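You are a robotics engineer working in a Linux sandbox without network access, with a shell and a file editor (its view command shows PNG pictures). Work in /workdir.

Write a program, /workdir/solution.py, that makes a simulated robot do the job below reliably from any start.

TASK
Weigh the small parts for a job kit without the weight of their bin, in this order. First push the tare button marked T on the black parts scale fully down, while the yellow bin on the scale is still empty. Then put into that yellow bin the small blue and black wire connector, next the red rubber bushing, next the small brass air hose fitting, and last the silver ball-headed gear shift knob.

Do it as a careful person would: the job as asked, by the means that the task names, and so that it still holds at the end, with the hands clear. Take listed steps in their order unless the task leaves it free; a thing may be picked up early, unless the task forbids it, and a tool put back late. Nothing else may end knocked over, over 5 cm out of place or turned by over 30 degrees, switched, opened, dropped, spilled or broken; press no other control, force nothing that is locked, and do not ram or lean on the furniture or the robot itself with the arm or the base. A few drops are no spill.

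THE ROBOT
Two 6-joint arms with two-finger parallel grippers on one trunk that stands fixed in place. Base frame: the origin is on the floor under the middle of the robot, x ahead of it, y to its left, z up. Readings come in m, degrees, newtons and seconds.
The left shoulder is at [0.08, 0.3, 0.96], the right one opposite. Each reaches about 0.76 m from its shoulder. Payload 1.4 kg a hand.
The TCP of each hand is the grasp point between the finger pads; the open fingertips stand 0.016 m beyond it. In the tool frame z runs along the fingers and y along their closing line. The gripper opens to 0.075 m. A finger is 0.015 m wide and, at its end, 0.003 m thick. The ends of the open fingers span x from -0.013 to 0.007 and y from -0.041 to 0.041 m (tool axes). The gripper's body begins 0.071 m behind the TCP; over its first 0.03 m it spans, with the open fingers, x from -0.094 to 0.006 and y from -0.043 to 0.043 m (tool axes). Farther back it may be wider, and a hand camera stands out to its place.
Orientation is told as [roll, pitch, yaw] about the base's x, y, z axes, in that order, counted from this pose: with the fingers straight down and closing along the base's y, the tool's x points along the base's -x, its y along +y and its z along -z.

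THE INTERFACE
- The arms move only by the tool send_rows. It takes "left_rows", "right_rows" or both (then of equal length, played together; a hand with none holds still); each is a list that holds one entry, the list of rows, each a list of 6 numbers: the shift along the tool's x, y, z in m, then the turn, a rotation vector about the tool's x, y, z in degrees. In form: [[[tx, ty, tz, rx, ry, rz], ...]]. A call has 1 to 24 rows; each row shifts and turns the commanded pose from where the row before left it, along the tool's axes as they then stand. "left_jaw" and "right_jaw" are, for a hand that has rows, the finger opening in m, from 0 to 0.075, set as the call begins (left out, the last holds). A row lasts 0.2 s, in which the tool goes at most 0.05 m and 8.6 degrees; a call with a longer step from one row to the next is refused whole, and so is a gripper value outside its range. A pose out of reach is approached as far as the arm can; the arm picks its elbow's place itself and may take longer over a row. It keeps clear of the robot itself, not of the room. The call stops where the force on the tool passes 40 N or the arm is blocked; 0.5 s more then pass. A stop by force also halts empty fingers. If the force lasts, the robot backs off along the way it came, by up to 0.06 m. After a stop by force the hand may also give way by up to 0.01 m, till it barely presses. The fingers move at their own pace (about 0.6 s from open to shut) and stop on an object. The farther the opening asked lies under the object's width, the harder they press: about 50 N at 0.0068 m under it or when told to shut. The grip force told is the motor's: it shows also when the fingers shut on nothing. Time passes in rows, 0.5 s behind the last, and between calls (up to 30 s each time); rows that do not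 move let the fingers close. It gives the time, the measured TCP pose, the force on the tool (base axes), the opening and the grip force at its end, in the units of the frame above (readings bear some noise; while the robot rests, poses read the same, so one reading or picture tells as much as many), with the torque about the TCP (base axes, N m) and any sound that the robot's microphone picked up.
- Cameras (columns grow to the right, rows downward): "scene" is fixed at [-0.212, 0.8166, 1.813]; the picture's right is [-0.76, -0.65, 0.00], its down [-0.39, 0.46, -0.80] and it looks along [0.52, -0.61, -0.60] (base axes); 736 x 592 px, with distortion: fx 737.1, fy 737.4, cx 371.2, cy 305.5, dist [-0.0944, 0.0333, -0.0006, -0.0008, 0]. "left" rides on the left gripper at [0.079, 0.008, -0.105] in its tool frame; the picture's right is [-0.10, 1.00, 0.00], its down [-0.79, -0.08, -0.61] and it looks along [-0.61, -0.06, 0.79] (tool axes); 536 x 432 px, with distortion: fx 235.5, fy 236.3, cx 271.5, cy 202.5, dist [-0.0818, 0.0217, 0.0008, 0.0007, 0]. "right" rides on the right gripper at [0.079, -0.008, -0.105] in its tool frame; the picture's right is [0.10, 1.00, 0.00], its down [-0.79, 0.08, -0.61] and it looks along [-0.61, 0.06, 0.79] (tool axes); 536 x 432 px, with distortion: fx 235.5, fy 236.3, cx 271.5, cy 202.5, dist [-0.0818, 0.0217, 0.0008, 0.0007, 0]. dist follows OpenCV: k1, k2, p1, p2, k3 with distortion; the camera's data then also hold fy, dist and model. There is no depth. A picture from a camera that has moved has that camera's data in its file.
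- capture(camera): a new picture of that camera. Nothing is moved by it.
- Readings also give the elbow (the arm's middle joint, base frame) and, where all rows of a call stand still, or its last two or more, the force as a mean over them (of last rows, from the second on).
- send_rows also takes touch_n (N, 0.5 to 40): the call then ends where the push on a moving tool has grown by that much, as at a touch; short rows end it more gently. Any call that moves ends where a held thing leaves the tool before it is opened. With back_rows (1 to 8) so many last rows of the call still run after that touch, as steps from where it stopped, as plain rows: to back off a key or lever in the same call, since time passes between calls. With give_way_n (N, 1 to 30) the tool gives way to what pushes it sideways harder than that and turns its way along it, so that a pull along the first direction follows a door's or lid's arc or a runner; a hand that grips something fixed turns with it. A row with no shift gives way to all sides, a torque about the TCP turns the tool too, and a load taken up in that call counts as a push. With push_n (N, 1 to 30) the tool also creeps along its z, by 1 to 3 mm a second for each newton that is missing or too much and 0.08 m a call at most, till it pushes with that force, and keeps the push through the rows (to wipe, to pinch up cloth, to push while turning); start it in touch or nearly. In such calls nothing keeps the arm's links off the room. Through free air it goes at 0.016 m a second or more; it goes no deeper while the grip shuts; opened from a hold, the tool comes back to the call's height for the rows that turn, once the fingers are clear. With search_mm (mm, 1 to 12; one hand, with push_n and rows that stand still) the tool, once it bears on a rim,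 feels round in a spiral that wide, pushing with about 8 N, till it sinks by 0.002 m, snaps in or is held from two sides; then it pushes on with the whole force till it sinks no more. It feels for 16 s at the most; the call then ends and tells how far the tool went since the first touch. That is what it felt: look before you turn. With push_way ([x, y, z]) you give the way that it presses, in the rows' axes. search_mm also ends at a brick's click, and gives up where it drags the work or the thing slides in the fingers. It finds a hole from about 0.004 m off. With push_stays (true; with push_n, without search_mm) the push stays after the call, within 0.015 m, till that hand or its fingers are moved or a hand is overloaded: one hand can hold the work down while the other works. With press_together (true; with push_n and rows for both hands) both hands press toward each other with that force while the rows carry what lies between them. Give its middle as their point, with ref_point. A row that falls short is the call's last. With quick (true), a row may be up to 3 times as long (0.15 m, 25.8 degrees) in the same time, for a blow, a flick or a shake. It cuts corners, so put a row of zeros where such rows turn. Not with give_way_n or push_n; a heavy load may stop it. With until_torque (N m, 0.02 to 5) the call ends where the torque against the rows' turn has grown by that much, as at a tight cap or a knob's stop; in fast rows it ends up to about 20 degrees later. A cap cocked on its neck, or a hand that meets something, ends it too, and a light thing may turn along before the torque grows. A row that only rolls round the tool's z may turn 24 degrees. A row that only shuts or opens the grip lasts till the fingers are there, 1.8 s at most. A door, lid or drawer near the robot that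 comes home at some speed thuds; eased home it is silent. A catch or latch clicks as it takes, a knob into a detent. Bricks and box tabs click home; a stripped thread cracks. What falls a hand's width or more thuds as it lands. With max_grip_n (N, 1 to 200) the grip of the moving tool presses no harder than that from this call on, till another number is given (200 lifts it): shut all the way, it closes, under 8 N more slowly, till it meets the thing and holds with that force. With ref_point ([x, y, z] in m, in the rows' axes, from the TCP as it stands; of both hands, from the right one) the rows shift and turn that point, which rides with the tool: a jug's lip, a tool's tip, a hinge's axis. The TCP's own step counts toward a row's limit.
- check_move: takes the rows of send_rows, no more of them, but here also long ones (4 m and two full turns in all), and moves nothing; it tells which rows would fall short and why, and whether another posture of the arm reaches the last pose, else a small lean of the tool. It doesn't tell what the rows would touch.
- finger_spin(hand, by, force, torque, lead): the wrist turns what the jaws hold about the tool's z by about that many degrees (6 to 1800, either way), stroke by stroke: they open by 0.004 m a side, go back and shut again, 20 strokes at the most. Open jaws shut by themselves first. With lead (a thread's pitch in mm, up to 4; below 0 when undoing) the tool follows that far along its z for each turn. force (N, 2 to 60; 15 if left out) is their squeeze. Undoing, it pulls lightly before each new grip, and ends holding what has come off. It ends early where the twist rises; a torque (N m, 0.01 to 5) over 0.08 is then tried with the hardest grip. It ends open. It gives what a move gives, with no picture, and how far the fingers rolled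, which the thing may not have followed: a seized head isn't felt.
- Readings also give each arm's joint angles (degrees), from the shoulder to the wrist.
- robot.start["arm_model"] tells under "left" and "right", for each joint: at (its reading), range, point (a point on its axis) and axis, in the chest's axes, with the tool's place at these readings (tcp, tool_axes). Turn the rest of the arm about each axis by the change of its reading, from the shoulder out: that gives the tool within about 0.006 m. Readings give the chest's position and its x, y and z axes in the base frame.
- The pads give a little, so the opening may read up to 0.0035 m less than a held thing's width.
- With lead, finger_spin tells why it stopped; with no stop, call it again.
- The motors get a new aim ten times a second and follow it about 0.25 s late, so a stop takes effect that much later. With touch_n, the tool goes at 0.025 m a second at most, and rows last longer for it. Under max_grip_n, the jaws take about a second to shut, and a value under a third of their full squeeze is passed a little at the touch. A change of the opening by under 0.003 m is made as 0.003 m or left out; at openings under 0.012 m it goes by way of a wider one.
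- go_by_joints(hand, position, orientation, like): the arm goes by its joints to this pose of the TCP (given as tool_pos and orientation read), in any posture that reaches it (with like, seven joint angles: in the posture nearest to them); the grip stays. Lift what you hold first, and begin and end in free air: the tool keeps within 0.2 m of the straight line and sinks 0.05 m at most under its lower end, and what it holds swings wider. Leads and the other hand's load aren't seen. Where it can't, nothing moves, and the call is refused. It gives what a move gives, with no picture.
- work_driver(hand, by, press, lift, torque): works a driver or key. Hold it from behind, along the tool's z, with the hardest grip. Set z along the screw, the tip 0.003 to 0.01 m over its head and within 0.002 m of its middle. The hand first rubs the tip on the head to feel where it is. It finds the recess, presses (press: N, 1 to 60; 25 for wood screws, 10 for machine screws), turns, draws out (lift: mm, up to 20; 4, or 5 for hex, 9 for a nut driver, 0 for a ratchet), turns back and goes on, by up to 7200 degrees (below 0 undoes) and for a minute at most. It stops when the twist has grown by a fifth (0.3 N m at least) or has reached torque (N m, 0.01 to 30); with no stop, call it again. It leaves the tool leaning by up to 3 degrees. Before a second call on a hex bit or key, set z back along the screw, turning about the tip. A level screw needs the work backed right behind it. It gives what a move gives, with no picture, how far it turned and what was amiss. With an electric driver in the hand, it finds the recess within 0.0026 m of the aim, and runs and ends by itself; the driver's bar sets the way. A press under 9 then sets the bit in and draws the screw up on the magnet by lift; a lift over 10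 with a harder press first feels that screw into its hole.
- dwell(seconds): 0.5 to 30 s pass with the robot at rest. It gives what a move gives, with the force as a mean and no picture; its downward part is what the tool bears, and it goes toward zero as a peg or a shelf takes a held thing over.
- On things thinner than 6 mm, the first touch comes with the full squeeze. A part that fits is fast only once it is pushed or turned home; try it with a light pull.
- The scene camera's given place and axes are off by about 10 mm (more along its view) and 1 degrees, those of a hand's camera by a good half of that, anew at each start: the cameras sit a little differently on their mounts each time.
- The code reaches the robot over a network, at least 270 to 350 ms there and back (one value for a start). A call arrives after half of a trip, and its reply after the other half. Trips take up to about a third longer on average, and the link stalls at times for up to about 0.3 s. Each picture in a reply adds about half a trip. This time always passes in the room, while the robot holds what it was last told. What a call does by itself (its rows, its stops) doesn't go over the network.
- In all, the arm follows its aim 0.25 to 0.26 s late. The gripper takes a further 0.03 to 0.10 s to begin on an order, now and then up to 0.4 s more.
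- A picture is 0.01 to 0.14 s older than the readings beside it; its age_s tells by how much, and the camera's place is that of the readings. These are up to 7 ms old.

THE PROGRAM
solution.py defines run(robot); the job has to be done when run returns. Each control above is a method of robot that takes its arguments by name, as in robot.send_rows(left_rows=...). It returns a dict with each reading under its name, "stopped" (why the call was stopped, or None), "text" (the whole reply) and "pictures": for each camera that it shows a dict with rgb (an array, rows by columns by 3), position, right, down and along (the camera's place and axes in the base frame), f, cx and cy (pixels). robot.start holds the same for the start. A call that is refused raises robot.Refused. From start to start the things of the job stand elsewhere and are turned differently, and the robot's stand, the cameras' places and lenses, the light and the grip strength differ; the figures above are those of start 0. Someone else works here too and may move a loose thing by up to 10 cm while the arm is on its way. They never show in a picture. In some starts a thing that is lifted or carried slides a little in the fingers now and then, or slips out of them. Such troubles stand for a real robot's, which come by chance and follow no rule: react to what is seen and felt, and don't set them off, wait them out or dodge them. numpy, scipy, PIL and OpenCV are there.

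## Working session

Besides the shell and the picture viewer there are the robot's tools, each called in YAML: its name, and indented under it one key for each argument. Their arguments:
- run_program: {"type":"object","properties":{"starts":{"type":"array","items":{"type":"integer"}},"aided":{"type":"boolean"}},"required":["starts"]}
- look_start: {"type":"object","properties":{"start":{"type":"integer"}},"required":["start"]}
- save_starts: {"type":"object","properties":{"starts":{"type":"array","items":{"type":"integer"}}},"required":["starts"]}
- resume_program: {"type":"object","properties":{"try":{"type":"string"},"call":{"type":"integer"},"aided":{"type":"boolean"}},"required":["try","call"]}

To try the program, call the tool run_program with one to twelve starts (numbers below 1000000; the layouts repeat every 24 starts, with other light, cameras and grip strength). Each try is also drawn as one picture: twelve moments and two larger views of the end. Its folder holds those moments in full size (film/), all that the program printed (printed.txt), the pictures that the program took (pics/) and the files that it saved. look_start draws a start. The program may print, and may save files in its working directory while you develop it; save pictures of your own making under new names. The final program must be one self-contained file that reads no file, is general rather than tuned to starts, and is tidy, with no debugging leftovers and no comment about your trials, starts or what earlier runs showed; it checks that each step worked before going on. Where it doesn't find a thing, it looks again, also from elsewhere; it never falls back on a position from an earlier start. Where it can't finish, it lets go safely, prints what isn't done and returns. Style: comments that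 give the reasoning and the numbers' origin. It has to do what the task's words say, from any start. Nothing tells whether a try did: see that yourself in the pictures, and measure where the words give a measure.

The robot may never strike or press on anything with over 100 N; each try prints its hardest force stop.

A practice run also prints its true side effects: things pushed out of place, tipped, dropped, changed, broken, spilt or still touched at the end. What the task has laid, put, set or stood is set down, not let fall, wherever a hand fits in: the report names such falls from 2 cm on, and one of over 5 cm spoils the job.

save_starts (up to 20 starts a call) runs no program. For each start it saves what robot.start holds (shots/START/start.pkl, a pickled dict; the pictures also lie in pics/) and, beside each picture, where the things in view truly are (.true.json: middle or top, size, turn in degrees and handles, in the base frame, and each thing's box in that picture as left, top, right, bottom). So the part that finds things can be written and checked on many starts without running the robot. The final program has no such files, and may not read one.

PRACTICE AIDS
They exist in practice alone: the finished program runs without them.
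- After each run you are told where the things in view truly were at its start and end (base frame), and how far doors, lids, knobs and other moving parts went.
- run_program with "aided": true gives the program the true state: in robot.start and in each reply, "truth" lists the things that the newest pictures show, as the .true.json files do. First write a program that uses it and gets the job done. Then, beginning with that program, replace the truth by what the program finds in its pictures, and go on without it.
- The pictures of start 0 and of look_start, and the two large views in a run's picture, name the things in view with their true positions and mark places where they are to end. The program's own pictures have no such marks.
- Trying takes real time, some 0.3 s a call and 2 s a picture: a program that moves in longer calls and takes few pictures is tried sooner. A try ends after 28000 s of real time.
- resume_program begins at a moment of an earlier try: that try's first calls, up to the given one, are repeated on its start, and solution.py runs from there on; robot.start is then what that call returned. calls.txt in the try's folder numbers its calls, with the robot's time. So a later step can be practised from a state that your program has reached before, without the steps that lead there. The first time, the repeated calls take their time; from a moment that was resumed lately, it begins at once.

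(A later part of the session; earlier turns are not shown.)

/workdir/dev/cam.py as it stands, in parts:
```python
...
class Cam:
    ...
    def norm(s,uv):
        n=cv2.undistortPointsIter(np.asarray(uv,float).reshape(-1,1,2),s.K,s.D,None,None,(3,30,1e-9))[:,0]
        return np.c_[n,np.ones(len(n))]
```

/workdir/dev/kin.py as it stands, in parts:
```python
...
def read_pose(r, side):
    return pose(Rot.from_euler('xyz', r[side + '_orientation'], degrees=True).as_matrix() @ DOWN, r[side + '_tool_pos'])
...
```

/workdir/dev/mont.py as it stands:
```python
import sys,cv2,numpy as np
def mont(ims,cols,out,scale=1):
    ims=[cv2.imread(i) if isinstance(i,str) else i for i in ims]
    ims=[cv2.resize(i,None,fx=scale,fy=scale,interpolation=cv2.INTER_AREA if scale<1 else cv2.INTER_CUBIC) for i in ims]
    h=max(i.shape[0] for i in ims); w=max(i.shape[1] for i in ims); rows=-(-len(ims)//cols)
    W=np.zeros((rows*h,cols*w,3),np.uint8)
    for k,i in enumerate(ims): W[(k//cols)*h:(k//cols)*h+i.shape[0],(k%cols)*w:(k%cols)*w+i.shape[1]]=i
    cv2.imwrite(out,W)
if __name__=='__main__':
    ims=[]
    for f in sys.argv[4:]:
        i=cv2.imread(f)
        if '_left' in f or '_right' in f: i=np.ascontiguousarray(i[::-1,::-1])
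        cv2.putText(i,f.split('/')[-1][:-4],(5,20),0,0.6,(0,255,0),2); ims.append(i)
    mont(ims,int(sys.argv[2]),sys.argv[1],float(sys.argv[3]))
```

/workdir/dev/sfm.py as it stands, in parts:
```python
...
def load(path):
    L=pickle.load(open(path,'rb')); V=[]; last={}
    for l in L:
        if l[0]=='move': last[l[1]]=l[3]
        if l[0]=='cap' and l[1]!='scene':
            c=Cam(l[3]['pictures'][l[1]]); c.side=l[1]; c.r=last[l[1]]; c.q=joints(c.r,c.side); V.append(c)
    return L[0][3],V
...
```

run_program:
  starts: [0,2,4,8,9,11,14,18]
  aided: true

```text
start 0: the program ran to its end; ended at 53 s after 40 calls; force stops 0; side effects: none; picture: runs/005_start0/film.png
truly, at the start (base frame, m): parts scale tare button middle [0.494, -0.015, 0.949], slid to -0.0 (shut 0.0, open 0.002); wire connector middle [0.49, -0.146, 0.947], turned -6.0 degrees; parts bin middle [0.598, 0.04, 0.986], turned 180.0 degrees; sway bar bushing middle [0.617, -0.146, 0.943], turned 3.0 degrees; air fitting middle [0.515, 0.384, 0.949], turned -102.0 degrees; shift knob middle [0.574, 0.192, 0.947], turned 102.0 degrees; onboard air compressor middle [0.67, -0.312, 0.984], turned -170.0 degrees; wheel cleaner bottle middle [0.577, 0.513, 1.042], turned -120.0 degrees; parts scale middle [0.58, 0.04, 0.939], turned -90.0 degrees; shop vacuum switch middle [0.582, 0.025, 0.677], turned to -0.0 degrees (shut 0.0, open 50.0); vacuum floor nozzle middle [0.694, 0.218, 0.673], turned -90.0 degrees
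truly, at the end (base frame, m): parts scale tare button middle [0.494, -0.015, 0.949], slid to -0.0 (shut 0.0, open 0.002); wire connector middle [0.49, -0.146, 0.947], turned -6.0 degrees; parts bin middle [0.598, 0.04, 0.986], turned 180.0 degrees; sway bar bushing middle [0.617, -0.146, 0.943], turned 3.0 degrees; air fitting middle [0.515, 0.384, 0.949], turned -102.0 degrees; shift knob middle [0.574, 0.192, 0.947], turned 102.0 degrees; parts scale middle [0.58, 0.04, 0.939], turned -90.0 degrees; onboard air compressor middle [0.67, -0.312, 0.984], turned -170.0 degrees; race number card middle [0.653, 0.008, 0.93], its own corners [[0.539, -0.044, 0.931], [0.735, -0.086, 0.93], [0.766, 0.06, 0.93], [0.571, 0.103, 0.93]], 100% lying open; wheel cleaner bottle middle [0.577, 0.513, 1.042], turned -120.0 degrees; sunglasses middle [0.745, -0.16, 0.95], turned -180.0 degrees; bench grinder switch middle [0.759, 0.315, 0.961], turned to -0.0 degrees (shut 0.0, open 50.0); bench grinder stone middle [0.845, 0.18, 1.045], turned to 0.0 degrees (shut 0.0, open 360.0)
truly, parts that move: parts scale tare button slides from 0 (shut) to 2 (open) mm: -0 at the start, -0 to -0 on the way, -0 at the end; shop vacuum switch turns from 0 (shut) to 50 (open) degrees: -0 at the start, -0 to -0 on the way, -0 at the end; bench grinder switch turns from 0 (shut) to 50 (open) degrees: -0 at the start, -0 to -0 on the way, -0 at the end; bench grinder stone turns from 0 (shut) to 360 (open) degrees: 0 at the start, 0 to 0 on the way, 0 at the end

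start 2: the program ran to its end; ended at 57 s after 40 calls; force stops 0; side effects: none; picture: runs/005_start2/film.png
truly, at the start (base frame, m): parts scale tare button middle [0.544, -0.015, 0.949], slid to -0.0 (shut 0.0, open 0.002); wire connector middle [0.599, -0.203, 0.947], turned 169.0 degrees; parts bin middle [0.648, 0.04, 0.986], turned 180.0 degrees; sway bar bushing middle [0.562, -0.117, 0.943], turned -106.0 degrees; air fitting middle [0.63, 0.209, 0.949], turned 134.0 degrees; shift knob middle [0.558, 0.198, 0.947], turned 69.0 degrees; onboard air compressor middle [0.72, -0.312, 0.984], turned -170.0 degrees; wheel cleaner bottle middle [0.627, 0.513, 1.042], turned -120.0 degrees; parts scale middle [0.63, 0.04, 0.939], turned -90.0 degrees; vacuum floor nozzle middle [0.744, 0.218, 0.673], turned -90.0 degrees; shop vacuum switch middle [0.632, 0.025, 0.677], turned to -0.0 degrees (shut 0.0, open 50.0); bench grinder switch middle [0.809, 0.315, 0.961], turned to -0.0 degrees (shut 0.0, open 50.0); race number card middle [0.703, 0.008, 0.93], its own corners [[0.589, -0.044, 0.931], [0.785, -0.086, 0.93], [0.816, 0.06, 0.93], [0.621, 0.102, 0.93]], 100% lying open; sunglasses middle [0.795, -0.16, 0.95], turned -180.0 degrees
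truly, at the end (base frame, m): parts scale tare button middle [0.544, -0.015, 0.949], slid to -0.0 (shut 0.0, open 0.002); wire connector middle [0.599, -0.203, 0.947], turned 169.0 degrees; parts bin middle [0.648, 0.04, 0.986], turned 180.0 degrees; sway bar bushing middle [0.562, -0.117, 0.943], turned -106.0 degrees; air fitting middle [0.63, 0.209, 0.949], turned 134.0 degrees; shift knob middle [0.558, 0.198, 0.947], turned 69.0 degrees; parts scale middle [0.63, 0.04, 0.939], turned -90.0 degrees; onboard air compressor middle [0.72, -0.312, 0.984], turned -170.0 degrees; wheel cleaner bottle middle [0.627, 0.513, 1.042], turned -120.0 degrees; race number card middle [0.703, 0.008, 0.93], its own corners [[0.589, -0.044, 0.931], [0.785, -0.086, 0.93], [0.816, 0.06, 0.93], [0.621, 0.102, 0.93]], 100% lying open; sunglasses middle [0.795, -0.16, 0.95], turned -180.0 degrees; bench grinder switch middle [0.809, 0.315, 0.961], turned to -0.0 degrees (shut 0.0, open 50.0)
truly, parts that move: parts scale tare button slides from 0 (shut) to 2 (open) mm: -0 at the start, -0 to -0 on the way, -0 at the end; shop vacuum switch turns from 0 (shut) to 50 (open) degrees: -0 at the start, -0 to -0 on the way, -0 at the end; bench grinder switch turns from 0 (shut) to 50 (open) degrees: -0 at the start, -0 to -0 on the way, -0 at the end; bench grinder stone turns from 0 (shut) to 360 (open) degrees: 0 at the start, 0 to 0 on the way, 0 at the end

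start 4: the program ran to its end; ended at 55 s after 40 calls; force stops 0; side effects: none; picture: runs/005_start4/film.png
truly, at the start (base frame, m): parts scale tare button middle [0.494, -0.065, 0.949], slid to -0.0 (shut 0.0, open 0.002); wire connector middle [0.498, -0.209, 0.947], turned 112.0 degrees; parts bin middle [0.598, -0.01, 0.986], turned 180.0 degrees; sway bar bushing middle [0.57, -0.223, 0.943], turned -150.0 degrees; air fitting middle [0.603, 0.263, 0.949], turned -17.0 degrees; shift knob middle [0.552, 0.138, 0.947], turned -170.0 degrees; wheel cleaner bottle middle [0.577, 0.463, 1.042], turned -120.0 degrees; onboard air compressor middle [0.67, -0.362, 0.984], turned -170.0 degrees; parts scale middle [0.58, -0.01, 0.939], turned -90.0 degrees; race number card middle [0.653, -0.042, 0.93], its own corners [[0.539, -0.094, 0.931], [0.735, -0.136, 0.93], [0.766, 0.01, 0.93], [0.571, 0.053, 0.93]], 100% lying open; shop vacuum switch middle [0.582, -0.025, 0.677], turned to -0.0 degrees (shut 0.0, open 50.0)
truly, at the end (base frame, m): parts scale tare button middle [0.494, -0.065, 0.949], slid to -0.0 (shut 0.0, open 0.002); wire connector middle [0.498, -0.209, 0.947], turned 112.0 degrees; parts bin middle [0.598, -0.01, 0.986], turned 180.0 degrees; sway bar bushing middle [0.57, -0.223, 0.943], turned -150.0 degrees; air fitting middle [0.603, 0.263, 0.949], turned -17.0 degrees; shift knob middle [0.552, 0.138, 0.947], turned -170.0 degrees; parts scale middle [0.58, -0.01, 0.939], turned -90.0 degrees; onboard air compressor middle [0.67, -0.362, 0.984], turned -170.0 degrees; race number card middle [0.653, -0.042, 0.93], its own corners [[0.539, -0.094, 0.931], [0.735, -0.136, 0.93], [0.766, 0.01, 0.93], [0.571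, 0.053, 0.93]], 100% lying open; wheel cleaner bottle middle [0.577, 0.463, 1.042], turned -120.0 degrees; sunglasses middle [0.745, -0.21, 0.95], turned -180.0 degrees; bench grinder switch middle [0.759, 0.265, 0.961], turned to -0.0 degrees (shut 0.0, open 50.0)
truly, parts that move: parts scale tare button slides from 0 (shut) to 2 (open) mm: -0 at the start, -0 to -0 on the way, -0 at the end; shop vacuum switch turns from 0 (shut) to 50 (open) degrees: -0 at the start, -0 to -0 on the way, -0 at the end; bench grinder switch turns from 0 (shut) to 50 (open) degrees: -0 at the start, -0 to -0 on the way, -0 at the end; bench grinder stone turns from 0 (shut) to 360 (open) degrees: 0 at the start, 0 to 0 on the way, 0 at the end

start 8: the program ran to its end; ended at 57 s after 40 calls; force stops 0; side effects: none; picture: runs/005_start8/film.png
truly, at the start (base frame, m): parts scale tare button middle [0.544, -0.015, 0.949], slid to -0.0 (shut 0.0, open 0.002); wire connector middle [0.555, -0.191, 0.947], turned 172.0 degrees; parts bin middle [0.648, 0.04, 0.986], turned 180.0 degrees; sway bar bushing middle [0.657, -0.19, 0.943], turned -54.0 degrees; air fitting middle [0.652, 0.342, 0.949], turned 43.0 degrees; shift knob middle [0.638, 0.183, 0.947], turned 46.0 degrees; onboard air compressor middle [0.72, -0.312, 0.984], turned -170.0 degrees; wheel cleaner bottle middle [0.627, 0.513, 1.042], turned -120.0 degrees; parts scale middle [0.63, 0.04, 0.939], turned -90.0 degrees; vacuum floor nozzle middle [0.744, 0.218, 0.673], turned -90.0 degrees; shop vacuum switch middle [0.632, 0.025, 0.677], turned to -0.0 degrees (shut 0.0, open 50.0); race number card middle [0.703, 0.008, 0.93], its own corners [[0.589, -0.044, 0.931],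 [0.785, -0.086, 0.93], [0.816, 0.06, 0.93], [0.621, 0.103, 0.93]], 100% lying open; sunglasses middle [0.795, -0.16, 0.95], turned -180.0 degrees
truly, at the end (base frame, m): parts scale tare button middle [0.544, -0.015, 0.949], slid to -0.0 (shut 0.0, open 0.002); wire connector middle [0.555, -0.191, 0.947], turned 172.0 degrees; parts bin middle [0.648, 0.04, 0.986], turned 180.0 degrees; sway bar bushing middle [0.657, -0.19, 0.943], turned -54.0 degrees; air fitting middle [0.652, 0.342, 0.949], turned 43.0 degrees; shift knob middle [0.638, 0.183, 0.947], turned 46.0 degrees; parts scale middle [0.63, 0.04, 0.939], turned -90.0 degrees; onboard air compressor middle [0.72, -0.312, 0.984], turned -170.0 degrees; wheel cleaner bottle middle [0.627, 0.513, 1.042], turned -120.0 degrees; race number card middle [0.703, 0.008, 0.93], its own corners [[0.589, -0.044, 0.931], [0.785, -0.086, 0.93], [0.816, 0.06, 0.93], [0.621, 0.103, 0.93]], 100% lying open; sunglasses middle [0.795, -0.16, 0.95], turned -180.0 degrees; bench grinder switch middle [0.809, 0.315, 0.961], turned to -0.0 degrees (shut 0.0, open 50.0)
truly, parts that move: parts scale tare button slides from 0 (shut) to 2 (open) mm: -0 at the start, -0 to -0 on the way, -0 at the end; shop vacuum switch turns from 0 (shut) to 50 (open) degrees: -0 at the start, -0 to -0 on the way, -0 at the end; bench grinder stone turns from 0 (shut) to 360 (open) degrees: 0 at the start, 0 to 0 on the way, 0 at the end; bench grinder switch turns from 0 (shut) to 50 (open) degrees: -0 at the start, -0 to -0 on the way, -0 at the end

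start 9: the program ran to its end; ended at 54 s after 40 calls; force stops 0; side effects: none; picture: runs/005_start9/film.png
truly, at the start (base frame, m): parts scale tare button middle [0.544, -0.065, 0.949], slid to -0.0 (shut 0.0, open 0.002); wire connector middle [0.569, -0.198, 0.947], turned -167.0 degrees; parts bin middle [0.648, -0.01, 0.986], turned 180.0 degrees; sway bar bushing middle [0.651, -0.169, 0.943], turned 167.0 degrees; air fitting middle [0.616, 0.297, 0.949], turned -88.0 degrees; shift knob middle [0.618, 0.15, 0.947], turned 71.0 degrees; wheel cleaner bottle middle [0.627, 0.463, 1.042], turned -120.0 degrees; onboard air compressor middle [0.72, -0.362, 0.984], turned -170.0 degrees; parts scale middle [0.63, -0.01, 0.939], turned -90.0 degrees; race number card middle [0.703, -0.042, 0.93], its own corners [[0.589, -0.094, 0.931], [0.785, -0.136, 0.93], [0.816, 0.01, 0.93], [0.621, 0.053, 0.93]], 100% lying open; sunglasses middle [0.795, -0.21, 0.95], turned -180.0 degrees; shop vacuum switch middle [0.632, -0.025, 0.677], turned to -0.0 degrees (shut 0.0, open 50.0); bench grinder switch middle [0.809, 0.265, 0.961], turned to -0.0 degrees (shut 0.0, open 50.0); vacuum floor nozzle middle [0.744, 0.168, 0.673], turned -90.0 degrees
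truly, at the end (base frame, m): parts scale tare button middle [0.544, -0.065, 0.949], slid to -0.0 (shut 0.0, open 0.002); wire connector middle [0.569, -0.198, 0.947], turned -167.0 degrees; parts bin middle [0.648, -0.01, 0.986], turned 180.0 degrees; sway bar bushing middle [0.651, -0.169, 0.943], turned 167.0 degrees; air fitting middle [0.616, 0.297, 0.949], turned -88.0 degrees; shift knob middle [0.618, 0.15, 0.947], turned 71.0 degrees; parts scale middle [0.63, -0.01, 0.939], turned -90.0 degrees; onboard air compressor middle [0.72, -0.362, 0.984], turned -170.0 degrees; wheel cleaner bottle middle [0.627, 0.463, 1.042], turned -120.0 degrees; race number card middle [0.703, -0.042, 0.93], its own corners [[0.589, -0.094, 0.931], [0.785, -0.136, 0.93], [0.816, 0.01, 0.93], [0.621, 0.053, 0.93]], 100% lying open; sunglasses middle [0.795, -0.21, 0.95], turned -180.0 degrees; bench grinder switch middle [0.809, 0.265, 0.961], turned to -0.0 degrees (shut 0.0, open 50.0)
truly, parts that move: parts scale tare button slides from 0 (shut) to 2 (open) mm: -0 at the start, -0 to -0 on the way, -0 at the end; shop vacuum switch turns from 0 (shut) to 50 (open) degrees: -0 at the start, -0 to -0 on the way, -0 at the end; bench grinder switch turns from 0 (shut) to 50 (open) degrees: -0 at the start, -0 to -0 on the way, -0 at the end; bench grinder stone turns from 0 (shut) to 360 (open) degrees: 0 at the start, 0 to 0 on the way, 0 at the end

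start 11: the program ran to its end; ended at 58 s after 40 calls; force stops 0; side effects: none; picture: runs/005_start11/film.png
truly, at the start (base frame, m): parts scale tare button middle [0.494, -0.065, 0.949], slid to -0.0 (shut 0.0, open 0.002); wire connector middle [0.528, -0.179, 0.947], turned -69.0 degrees; parts bin middle [0.598, -0.01, 0.986], turned 180.0 degrees; sway bar bushing middle [0.619, -0.188, 0.943], turned 148.0 degrees; air fitting middle [0.521, 0.324, 0.949], turned -127.0 degrees; shift knob middle [0.53, 0.161, 0.947], turned 22.0 degrees; wheel cleaner bottle middle [0.577, 0.463, 1.042], turned -120.0 degrees; onboard air compressor middle [0.67, -0.362, 0.984], turned -170.0 degrees; parts scale middle [0.58, -0.01, 0.939], turned -90.0 degrees; race number card middle [0.653, -0.042, 0.93], its own corners [[0.539, -0.094, 0.931], [0.735, -0.136, 0.93], [0.766, 0.01, 0.93], [0.571, 0.053, 0.93]], 100% lying open; bench vise screw handle middle [0.411, 0.72, 0.94], turned to -0.0 degrees (shut -1800.0, open 3600.0)
truly, at the end (base frame, m): parts scale tare button middle [0.494, -0.065, 0.949], slid to -0.0 (shut 0.0, open 0.002); wire connector middle [0.528, -0.179, 0.947], turned -69.0 degrees; parts bin middle [0.598, -0.01, 0.986], turned 180.0 degrees; sway bar bushing middle [0.619, -0.188, 0.943], turned 148.0 degrees; air fitting middle [0.521, 0.324, 0.949], turned -127.0 degrees; shift knob middle [0.53, 0.161, 0.947], turned 22.0 degrees; parts scale middle [0.58, -0.01, 0.939], turned -90.0 degrees; onboard air compressor middle [0.67, -0.362, 0.984], turned -170.0 degrees; wheel cleaner bottle middle [0.577, 0.463, 1.042], turned -120.0 degrees; race number card middle [0.653, -0.042, 0.93], its own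 corners [[0.539, -0.094, 0.931], [0.735, -0.136, 0.93], [0.766, 0.01, 0.93], [0.571, 0.053, 0.93]], 100% lying open; sunglasses middle [0.745, -0.21, 0.95], turned -180.0 degrees; bench grinder switch middle [0.759, 0.265, 0.961], turned to -0.0 degrees (shut 0.0, open 50.0)
truly, parts that move: parts scale tare button slides from 0 (shut) to 2 (open) mm: -0 at the start, -0 to -0 on the way, -0 at the end; bench vise screw handle turns from -1800 (shut) to 3600 (open) degrees: -0 at the start, -0 to -0 on the way, -0 at the end; bench grinder switch turns from 0 (shut) to 50 (open) degrees: -0 at the start, -0 to -0 on the way, -0 at the end; shop vacuum switch turns from 0 (shut) to 50 (open) degrees: -0 at the start, -0 to -0 on the way, -0 at the end; bench grinder stone turns from 0 (shut) to 360 (open) degrees: 0 at the start, 0 to 0 on the way, 0 at the end; bench grinder wire wheel turns from 0 (shut) to 360 (open) degrees: 0 at the start, 0 to 0 on the way, 0 at the end

start 14: the program ran to its end; ended at 59 s after 40 calls; force stops 0; side effects: none; picture: runs/005_start14/film.png
truly, at the start (base frame, m): parts scale tare button middle [0.494, -0.115, 0.949], slid to -0.0 (shut 0.0, open 0.002); wire connector middle [0.54, -0.215, 0.947], turned 116.0 degrees; parts bin middle [0.598, -0.06, 0.986], turned 180.0 degrees; sway bar bushing middle [0.626, -0.245, 0.943], turned 23.0 degrees; air fitting middle [0.586, 0.171, 0.949], turned 147.0 degrees; shift knob middle [0.509, 0.096, 0.947], turned 87.0 degrees; wheel cleaner bottle middle [0.577, 0.413, 1.042], turned -120.0 degrees; parts scale middle [0.58, -0.06, 0.939], turned -90.0 degrees; bench vise screw handle middle [0.411, 0.67, 0.94], turned to -0.0 degrees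 (shut -1800.0, open 3600.0); onboard air compressor middle [0.67, -0.412, 0.984], turned -170.0 degrees; bench grinder switch middle [0.759, 0.215, 0.961], turned to -0.0 degrees (shut 0.0, open 50.0); bench vise jaw middle [0.5, 0.67, 1.014], slid to 0.03 (shut 0.0, open 0.09); race number card middle [0.653, -0.092, 0.93], its own corners [[0.539, -0.144, 0.931], [0.735, -0.186, 0.93], [0.766, -0.04, 0.93], [0.571, 0.003, 0.93]], 100% lying open; vacuum floor nozzle middle [0.694, 0.118, 0.673], turned -90.0 degrees; shop vacuum switch middle [0.582, -0.075, 0.677], turned to -0.0 degrees (shut 0.0, open 50.0); sunglasses middle [0.745, -0.26, 0.95], turned -180.0 degrees
truly, at the end (base frame, m): parts scale tare button middle [0.494, -0.115, 0.949], slid to -0.0 (shut 0.0, open 0.002); wire connector middle [0.54, -0.215, 0.947], turned 116.0 degrees; parts bin middle [0.598, -0.06, 0.986], turned 180.0 degrees; sway bar bushing middle [0.626, -0.245, 0.943], turned 23.0 degrees; air fitting middle [0.586, 0.171, 0.949], turned 147.0 degrees; shift knob middle [0.509, 0.096, 0.947], turned 87.0 degrees; parts scale middle [0.58, -0.06, 0.939], turned -90.0 degrees; race number card middle [0.653, -0.092, 0.93], its own corners [[0.539, -0.144, 0.931], [0.735, -0.186, 0.93], [0.766, -0.04, 0.93], [0.571, 0.003, 0.93]], 100% lying open; wheel cleaner bottle middle [0.577, 0.413, 1.042], turned -120.0 degrees; onboard air compressor middle [0.67, -0.412, 0.984], turned -170.0 degrees; sunglasses middle [0.745, -0.26, 0.95], turned -180.0 degrees; bench grinder switch middle [0.759, 0.215, 0.961], turned to -0.0 degrees (shut 0.0, open 50.0)
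truly, parts that move: parts scale tare button slides from 0 (shut) to 2 (open) mm: -0 at the start, -0 to -0 on the way, -0 at the end; bench vise screw handle turns from -1800 (shut) to 3600 (open) degrees: -0 at the start, -0 to -0 on the way, -0 at the end; bench grinder switch turns from 0 (shut) to 50 (open) degrees: -0 at the start, -0 to -0 on the way, -0 at the end; bench vise jaw slides from 0 (shut) to 90 (open) mm: 30 at the start, 30 to 30 on the way, 30 at the end; shop vacuum switch turns from 0 (shut) to 50 (open) degrees: -0 at the start, -0 to -0 on the way, -0 at the end; bench grinder stone turns from 0 (shut) to 360 (open) degrees: 0 at the start, 0 to 0 on the way, 0 at the end

start 18: the program ran to its end; ended at 54 s after 40 calls; force stops 0; side effects: none; picture: runs/005_start18/film.png
truly, at the start (base frame, m): parts scale tare button middle [0.444, -0.065, 0.949], slid to -0.0 (shut 0.0, open 0.002); wire connector middle [0.497, -0.236, 0.947], turned 82.0 degrees; parts bin middle [0.548, -0.01, 0.986], turned 180.0 degrees; sway bar bushing middle [0.578, -0.184, 0.943], turned 180.0 degrees; air fitting middle [0.587, 0.283, 0.949], turned -45.0 degrees; shift knob middle [0.585, 0.131, 0.947], turned 102.0 degrees; wheel cleaner bottle middle [0.527, 0.463, 1.042], turned -120.0 degrees; onboard air compressor middle [0.62, -0.362, 0.984], turned -170.0 degrees; parts scale middle [0.53, -0.01, 0.939], turned -90.0 degrees; race number card middle [0.603, -0.042, 0.93], its own corners [[0.489, -0.094, 0.931], [0.685, -0.136, 0.93], [0.716, 0.01, 0.93], [0.521, 0.053, 0.93]], 100% lying open; sunglasses middle [0.695, -0.21, 0.95], turned -180.0 degrees; shop vacuum switch middle [0.532, -0.025, 0.677],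 turned to -0.0 degrees (shut 0.0, open 50.0); vacuum floor nozzle middle [0.644, 0.168, 0.673], turned -90.0 degrees; bench vise screw handle middle [0.361, 0.72, 0.94], turned to -0.0 degrees (shut -1800.0, open 3600.0)
truly, at the end (base frame, m): parts scale tare button middle [0.444, -0.065, 0.949], slid to -0.0 (shut 0.0, open 0.002); wire connector middle [0.497, -0.236, 0.947], turned 82.0 degrees; parts bin middle [0.548, -0.01, 0.986], turned 180.0 degrees; sway bar bushing middle [0.578, -0.184, 0.943], turned 180.0 degrees; air fitting middle [0.587, 0.283, 0.949], turned -45.0 degrees; shift knob middle [0.585, 0.131, 0.947], turned 102.0 degrees; parts scale middle [0.53, -0.01, 0.939], turned -90.0 degrees; race number card middle [0.603, -0.042, 0.93], its own corners [[0.489, -0.094, 0.931], [0.685, -0.136, 0.93], [0.716, 0.01, 0.93], [0.521, 0.053, 0.93]], 100% lying open; onboard air compressor middle [0.62, -0.362, 0.984], turned -170.0 degrees; sunglasses middle [0.695, -0.21, 0.95], turned -180.0 degrees; wheel cleaner bottle middle [0.527, 0.463, 1.042], turned -120.0 degrees; bench grinder switch middle [0.709, 0.265, 0.961], turned to -0.0 degrees (shut 0.0, open 50.0); bench grinder stone middle [0.795, 0.13, 1.045], turned to 0.0 degrees (shut 0.0, open 360.0); code reader middle [0.754, 0.024, 0.94], turned -100.0 degrees
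truly, parts that move: parts scale tare button slides from 0 (shut) to 2 (open) mm: -0 at the start, -0 to -0 on the way, -0 at the end; shop vacuum switch turns from 0 (shut) to 50 (open) degrees: -0 at the start, -0 to -0 on the way, -0 at the end; bench vise screw handle turns from -1800 (shut) to 3600 (open) degrees: -0 at the start, -0 to -0 on the way, -0 at the end; bench vise jaw slides from 0 (shut) to 90 (open) mm: 30 at the start, 30 to 30 on the way, 30 at the end; bench grinder wire wheel turns from 0 (shut) to 360 (open) degrees: 0 at the start, 0 to 0 on the way, 0 at the end; bench grinder switch turns from 0 (shut) to 50 (open) degrees: -0 at the start, -0 to -0 on the way, -0 at the end; bench grinder stone turns from 0 (shut) to 360 (open) degrees: 0 at the start, 0 to 0 on the way, 0 at the end
```

```bash
cd /workdir; ls runs/005_start0/pics/*.png | xargs -n1 basename | tr '\n' ' '; F=""; for s in 0 4 8 18; do F="$F $(ls runs/005_start$s/pics/*left.png | sed -n '2p;4p') $(ls runs/005_start$s/pics/*right.png | sed -n '2p;4p')"; done; python3 dev/mont.py pics/a.png 4 0.7 $F
```

```text
000_left.png 000_right.png 000_scene.png 003_right.png 004_left.png 007_right.png 008_left.png 010_right.png 011_left.png 014_right.png 016_right.png 018_right.png 021_right.png 023_right.png 026_right.png 028_right.png 032_left.png 034_left.png 037_left.png 039_left.png 042_left.png 044_left.png 047_left.png 
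```

View /workdir/pics/a.png

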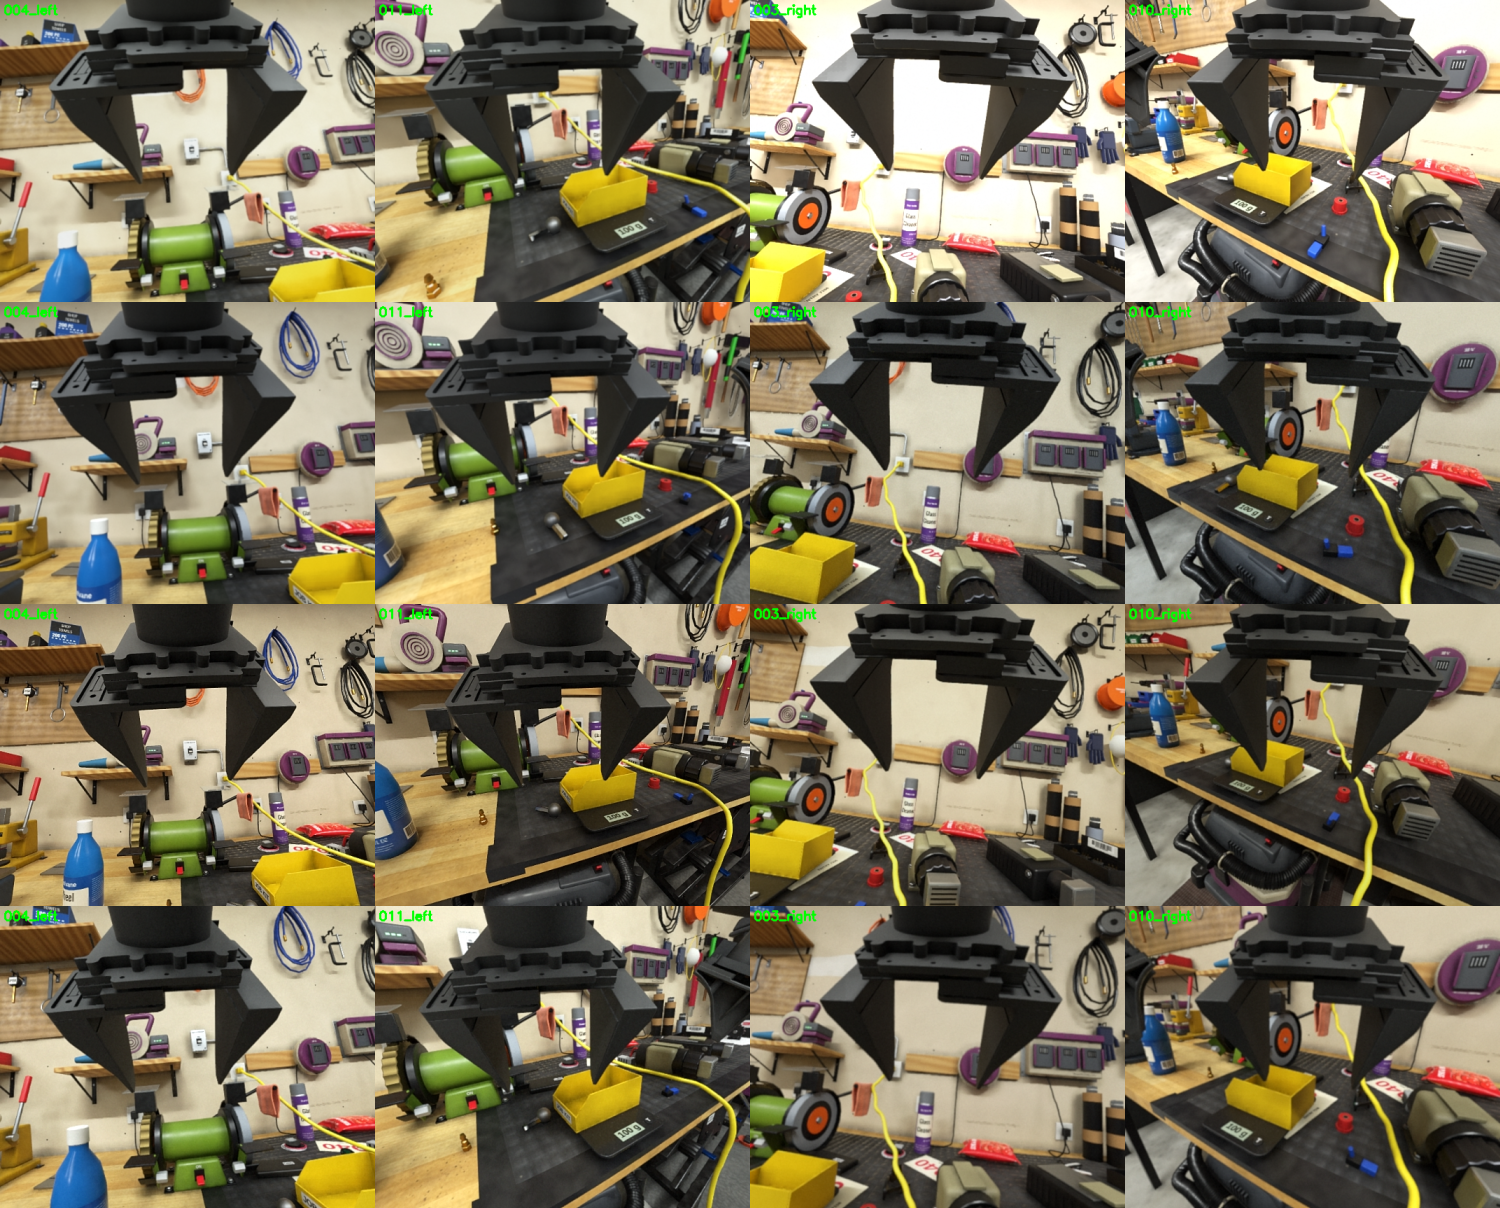

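```bash
mkdir -p /workdir/src; cd /workdir/src; cat > 10_geometry.py <<'E'

# ------------------------------------------------------------------ geometry

# Tool axes with the fingers straight down, from which orientations are told.
FINGERS_DOWN = np.diag([-1.0, 1.0, -1.0])
UP = np.array([0.0, 0.0, 1.0])


def turn(vector):
    """Rotation matrix of a rotation vector in radians."""
    return cv2.Rodrigues(np.asarray(vector, float))[0]


def turn_vector(matrix):
    return Rotation.from_matrix(matrix).as_rotvec()


def pose(rotation, position):
    result = np.eye(4)
    result[:3, :3], result[:3, 3] = rotation, position
    return result


def flat_pose(x, y, z, yaw):
    return pose(turn([0, 0, yaw]), [x, y, z])


def shifted(frame, shift):
    return pose(frame[:3, :3], frame[:3, 3] + shift)


def nudged(frame, twist):
    """A frame shifted by twist[:3] and turned in place by twist[3:]."""
    return pose(turn(twist[3:]) @ frame[:3, :3], frame[:3, 3] + twist[:3])


def twist_between(start, end):
    return np.r_[end[:3, 3] - start[:3, 3],
                 turn_vector(end[:3, :3] @ start[:3, :3].T)]


def out_of(frame, points):
    """Points given in a frame, expressed in that frame's parent."""
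    return np.asarray(points, float) @ frame[:3, :3].T + frame[:3, 3]


def into(frame, points):
    return (np.asarray(points, float) - frame[:3, 3]) @ frame[:3, :3]


def unit(vectors):
    return vectors / (np.linalg.norm(vectors, axis=-1, keepdims=True) + 1e-12)


def grid(*axes):
    return np.stack(np.meshgrid(*axes, indexing="ij"), -1).reshape(-1, len(axes))


def hand_axes(heading, tilt, roll):
    """Tool axes, from degrees: the fingers lean by tilt from straight down
    toward the compass heading, and the hand is rolled about them."""
    heading, tilt, roll = np.radians([heading, tilt, roll])
    return (turn([0, 0, heading]) @ turn([0, -tilt, 0]) @ FINGERS_DOWN
            @ turn([0, 0, roll]))


class Picture:
    """A picture with its lens; frame is the camera's pose."""

    def __init__(self, data):
        self.rgb = np.ascontiguousarray(data["rgb"], dtype=np.uint8)
        self.size = np.array(self.rgb.shape[1::-1])
        self.focal = np.array([data["f"], data.get("fy", data["f"])])
        self.centre = np.array([data["cx"], data["cy"]])
        self.dist = np.array(data.get("dist", np.zeros(5)), float)
        axes = np.c_[data["right"], data["down"], data["along"]]
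        self.frame = pose(Rotation.from_matrix(axes).as_matrix(), data["position"])
        self.hidden = np.zeros(self.rgb.shape[:2], np.uint8)  # by the hand

    def pixels(self, local):
        """Pixels of points given in the camera's own frame."""
        flat = local[..., :2] / np.maximum(local[..., 2:], 1e-3)
        x, y = np.moveaxis(np.clip(flat, -3, 3), -1, 0)
        k1, k2, p1, p2, k3 = self.dist
        r2 = x * x + y * y
        radial = 1 + r2 * (k1 + r2 * (k2 + r2 * k3))
        bent = np.stack([x * radial + 2 * p1 * x * y + p2 * (r2 + 2 * x * x),
                         y * radial + 2 * p2 * x * y + p1 * (r2 + 2 * y * y)], -1)
        return bent * self.focal + self.centre

    def project(self, points):
        return self.pixels(into(self.frame, points))

    def rays(self, pixels):
        lens = np.array([[self.focal[0], 0, self.centre[0]],
                         [0, self.focal[1], self.centre[1]], [0, 0, 1]])
        flat = cv2.undistortPoints(np.asarray(pixels, float).reshape(-1, 1, 2),
                                   lens, self.dist)[:, 0]
        return unit(np.c_[flat, np.ones(len(flat))]) @ self.frame[:3, :3].T

    def on_level(self, pixels, height):
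        """Where the pixels' rays meet a level plane."""
        rays, eye = self.rays(pixels), self.frame[:3, 3]
        return eye + rays * (height - eye[2]) / np.minimum(rays[:, 2:], -1e-3)

    def shows(self, pixels, border=2):
        inside = np.all((pixels > border) & (pixels < self.size - 1 - border), -1)
        return inside & (sample(self.hidden, pixels, order=0) == 0)


def sample(image, pixels, order=1):
    return ndimage.map_coordinates(image, [pixels[..., 1], pixels[..., 0]],
                                   order=order, mode="nearest")


def find_edges(image, pixels, normals, reach):
    """Offset and size of the steepest fall of an image along each normal."""
    steps = np.arange(-reach - 1, reach + 1.01, 0.25)
    profile = sample(image, pixels[:, None] + steps[:, None] * normals[:, None])
    fall = ndimage.gaussian_filter1d(profile[:, :-8] - profile[:, 8:], 2, axis=1)
    best = fall.argmax(1)
    inner = (best > 0) & (best < fall.shape[1] - 1)
    return steps[4:-4][best], fall.max(1) * inner


def slopes(function, values, step=1e-5):
    """A function's value and its Jacobian (last axis) by finite differences."""
    here = function(values)
    return here, np.stack([(function(values + step * axis) - here) / step
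                           for axis in np.eye(len(values))], -1)
E
cat > 00_head.py <<'E'
import cv2
import numpy as np
from scipy import ndimage
from scipy.spatial.transform import Rotation
E
cd ../dev; cat > data.py <<'E'
import pickle,glob,sys,os
def lib(upto='99'):
    g={}
    for f in sorted(glob.glob('/workdir/src/[0-9]*.py')):
        if os.path.basename(f)[:2]<=upto: exec(compile(open(f).read(),f,'exec'),g)
    return g
def survey(path):
    L=pickle.load(open(path,'rb')); V={'left':[],'right':[]}; last={}
    for l in L:
        if l[0]=='move': last[l[1]]=l[3]
        if l[0]=='cap' and l[1]!='scene': V[l[1]].append((l[3]['pictures'][l[1]],last[l[1]]))
    return L[0][3],V
E
cat > f1.py <<'E'
from data import *; globals().update(lib('10'))
from kin import read_pose
from mont import mont
from scipy.optimize import least_squares
C=[]
for p in sorted(glob.glob('../runs/005_*/log.pkl')):
    st,V=survey(p)
    for s in V:
        M=np.linalg.inv(read_pose(st,s))@Picture(st['pictures'][s]).frame
        C.append((s,M,[(Picture(a),b[s+'_width']) for a,b in V[s][:2]]))
print([ (c[2][0][1],c[2][1][1]) for c in C[:3]])
# lines: (x,t) at two z
Z=[(0.012,-0.008),(-0.016,-0.046),(0.005,-0.025)]
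mod=np.array([[[0.004,0.002,0.005,0.0065],[0.005,0.009,0.006,0.019],[-0.012,0.0,-0.043,0.001]]]*2)
def pts(mod,w):
    P=[];D=[];S=[]
    for m,sg in zip(mod,(-1,1)):
        for k,(l,z) in enumerate(zip(m,Z)):
            a=np.array([l[0],sg*(w/2+l[1]),z[0]]); b=np.array([l[2],sg*(w/2+l[3]),z[1]])
            P+=list(np.linspace(a,b,12)); D+=[unit(b-a)]*12; S+=[sg*(1 if k<2 else -1)]*12
    return np.array(P),np.array(D),np.array(S)
def outline(pic,M,mod,w):
    P,D,S=pts(mod,w); u=pic.pixels(into(M,P)); t=unit(pic.pixels(into(M,P+1e-4*D))-u); n=np.c_[t[:,1],-t[:,0]]; n*=(np.sign(n[:,0])*S)[:,None]
    return P,u,n
E=[]
for s,M,ps in C:
    G=grid(*[np.arange(-0.016,0.0161,0.002)]*3); sc=0
    for pic,w in ps:
        pic.dark=-pic.rgb.max(2).astype(np.float32)
        P,u,n=outline(pic,M,mod,w); U=pic.pixels(into(M,P[None]-G[:,None]))
        sc=sc+np.clip(sample(pic.dark,U-3*n)-sample(pic.dark,U+3*n),-40,40).mean(1)
    E.append(np.r_[G[sc.argmax()],0,0,0])
E=np.array(E); bias=np.zeros(len(C))
for reach in (6,4,2,2):
    O=[]
    for (s,M,ps),e in zip(C,E):
        o=[]
        for pic,w in ps:
            P,u,n=outline(pic,nudged(M,e),mod,w); d,f=find_edges(pic.dark,u,n,reach); o.append((u+d[:,None]*n,n,f>25))
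        O.append(o)
    def res(x):
        m=x[:24].reshape(mod.shape); EE=x[24:24+6*len(C)].reshape(-1,6); r=[]
        for (s,M,ps),e,o,b in zip(C,EE,O,x[-len(C):]):
            for (pic,w),(t,n,ok) in zip(ps,o): r.append((((pic.pixels(into(nudged(M,e),pts(m,w)[0]))-t)*n).sum(1)-b*1000)*ok)
        return np.r_[np.concatenate(r),(EE/np.array([.004]*3+[.006]*3)).ravel()*0.3,(m-mod).ravel()*30,x[-len(C):]*500]
    x=least_squares(res,np.r_[mod.ravel(),E.ravel(),bias],loss='soft_l1',f_scale=0.5,x_scale=0.001,max_nfev=12).x
    mod=x[:24].reshape(mod.shape); E=x[24:24+6*len(C)].reshape(-1,6); bias=x[-len(C):]; print(np.percentile(np.abs(res(x)),[50,90]))
np.set_printoptions(suppress=True,linewidth=150)
print((mod*1000).round(1)); print(np.c_[E[:,:3]*1000,np.degrees(E[:,3:]),bias*1000].round(1))
# average picture of the near face plane x=0.005, and inner plane
A=[]
for (s,M,ps),e in zip(C,E):
    pic,w=ps[0]; ys=np.arange(-0.08,0.08,0.0002); zs=np.arange(-0.10,0.03,0.0002)
    u=pic.pixels(into(nudged(M,e),grid([0.005],ys,zs))).reshape(len(ys),len(zs),2)
    u2=pic.pixels(into(nudged(M,e),grid(np.arange(-0.10,0.02,0.0002),[0.0375*(1 if s=='right' else -1)],zs))).reshape(-1,len(zs),2)
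    A.append(np.r_[sample(-pic.dark,u),sample(-pic.dark,u2)].T)
im=cv2.cvtColor((255*(np.median(A,0)/255)**0.6).astype(np.uint8),8)
im[::50,::5]=(255,0,255); im[::5,::50]=(255,0,255); im[500]=im[:,400]=im[:,1300]=(0,255,0)
cv2.imwrite('../pics/a.png',im)
E
time python3 f1.py
```

```text
[(0.075, 0.0304), (0.075, 0.0295), (0.075, 0.0297)]
[0.14485341 0.43757622]
[0.08244095 0.26054136]
[0.08918997 0.24499043]
[0.07828251 0.25894077]
[[[  5.7   2.7   5.7   6.3]
  [  5.9   8.1   5.9  20.6]
  [-12.9  -0.5 -40.3   1.2]]

 [[  6.    3.3   5.9   7. ]
  [  6.    8.9   6.2  21.4]
  [-13.2   0.4 -40.1   2.1]]]
[[ -2.1   2.1  -0.5  -0.   -0.3   0.2   0.1]
 [ -0.2  -0.4   2.3  -0.   -0.1  -0.4   0.2]
 [ -8.4   0.4   7.9   0.3  -0.    0.1  -0.1]
 [ -3.6   4.2   6.3  -0.1  -0.2   0.1   0. ]
 [ -2.4  -4.    0.2  -0.3  -0.1  -0.2   0. ]
 [ -3.5  -1.6   1.9   0.3   0.4   0.    0.1]
 [  0.6  -7.2 -10.   -0.5  -0.    0.1   0.1]
 [  1.   -0.1  -5.    0.2  -0.3  -0.4   0.2]
 [ -6.3  -0.4   3.9   0.3   0.3   0.7  -0.1]
 [  1.9   4.3   5.6  -0.2  -0.2  -0.3  -0.2]
 [  1.9  -1.8  -4.9  -0.1   0.1  -0.1   0.2]
 [  3.7  -2.7   0.6   0.2   0.3   0.3  -0. ]
 [  3.9   3.3 -11.2  -0.2   0.2  -0.5  -0.2]
 [  2.8  -0.    2.1   0.4   0.5   0.1   0. ]
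 [  3.6   1.8  -8.3  -0.7   0.1   0.4   0.1]
 [  3.3   0.7   1.2   0.2  -0.7  -0.    0.1]]
real	0m23.197s
user	0m26.148s
sys	0m0.505s
```

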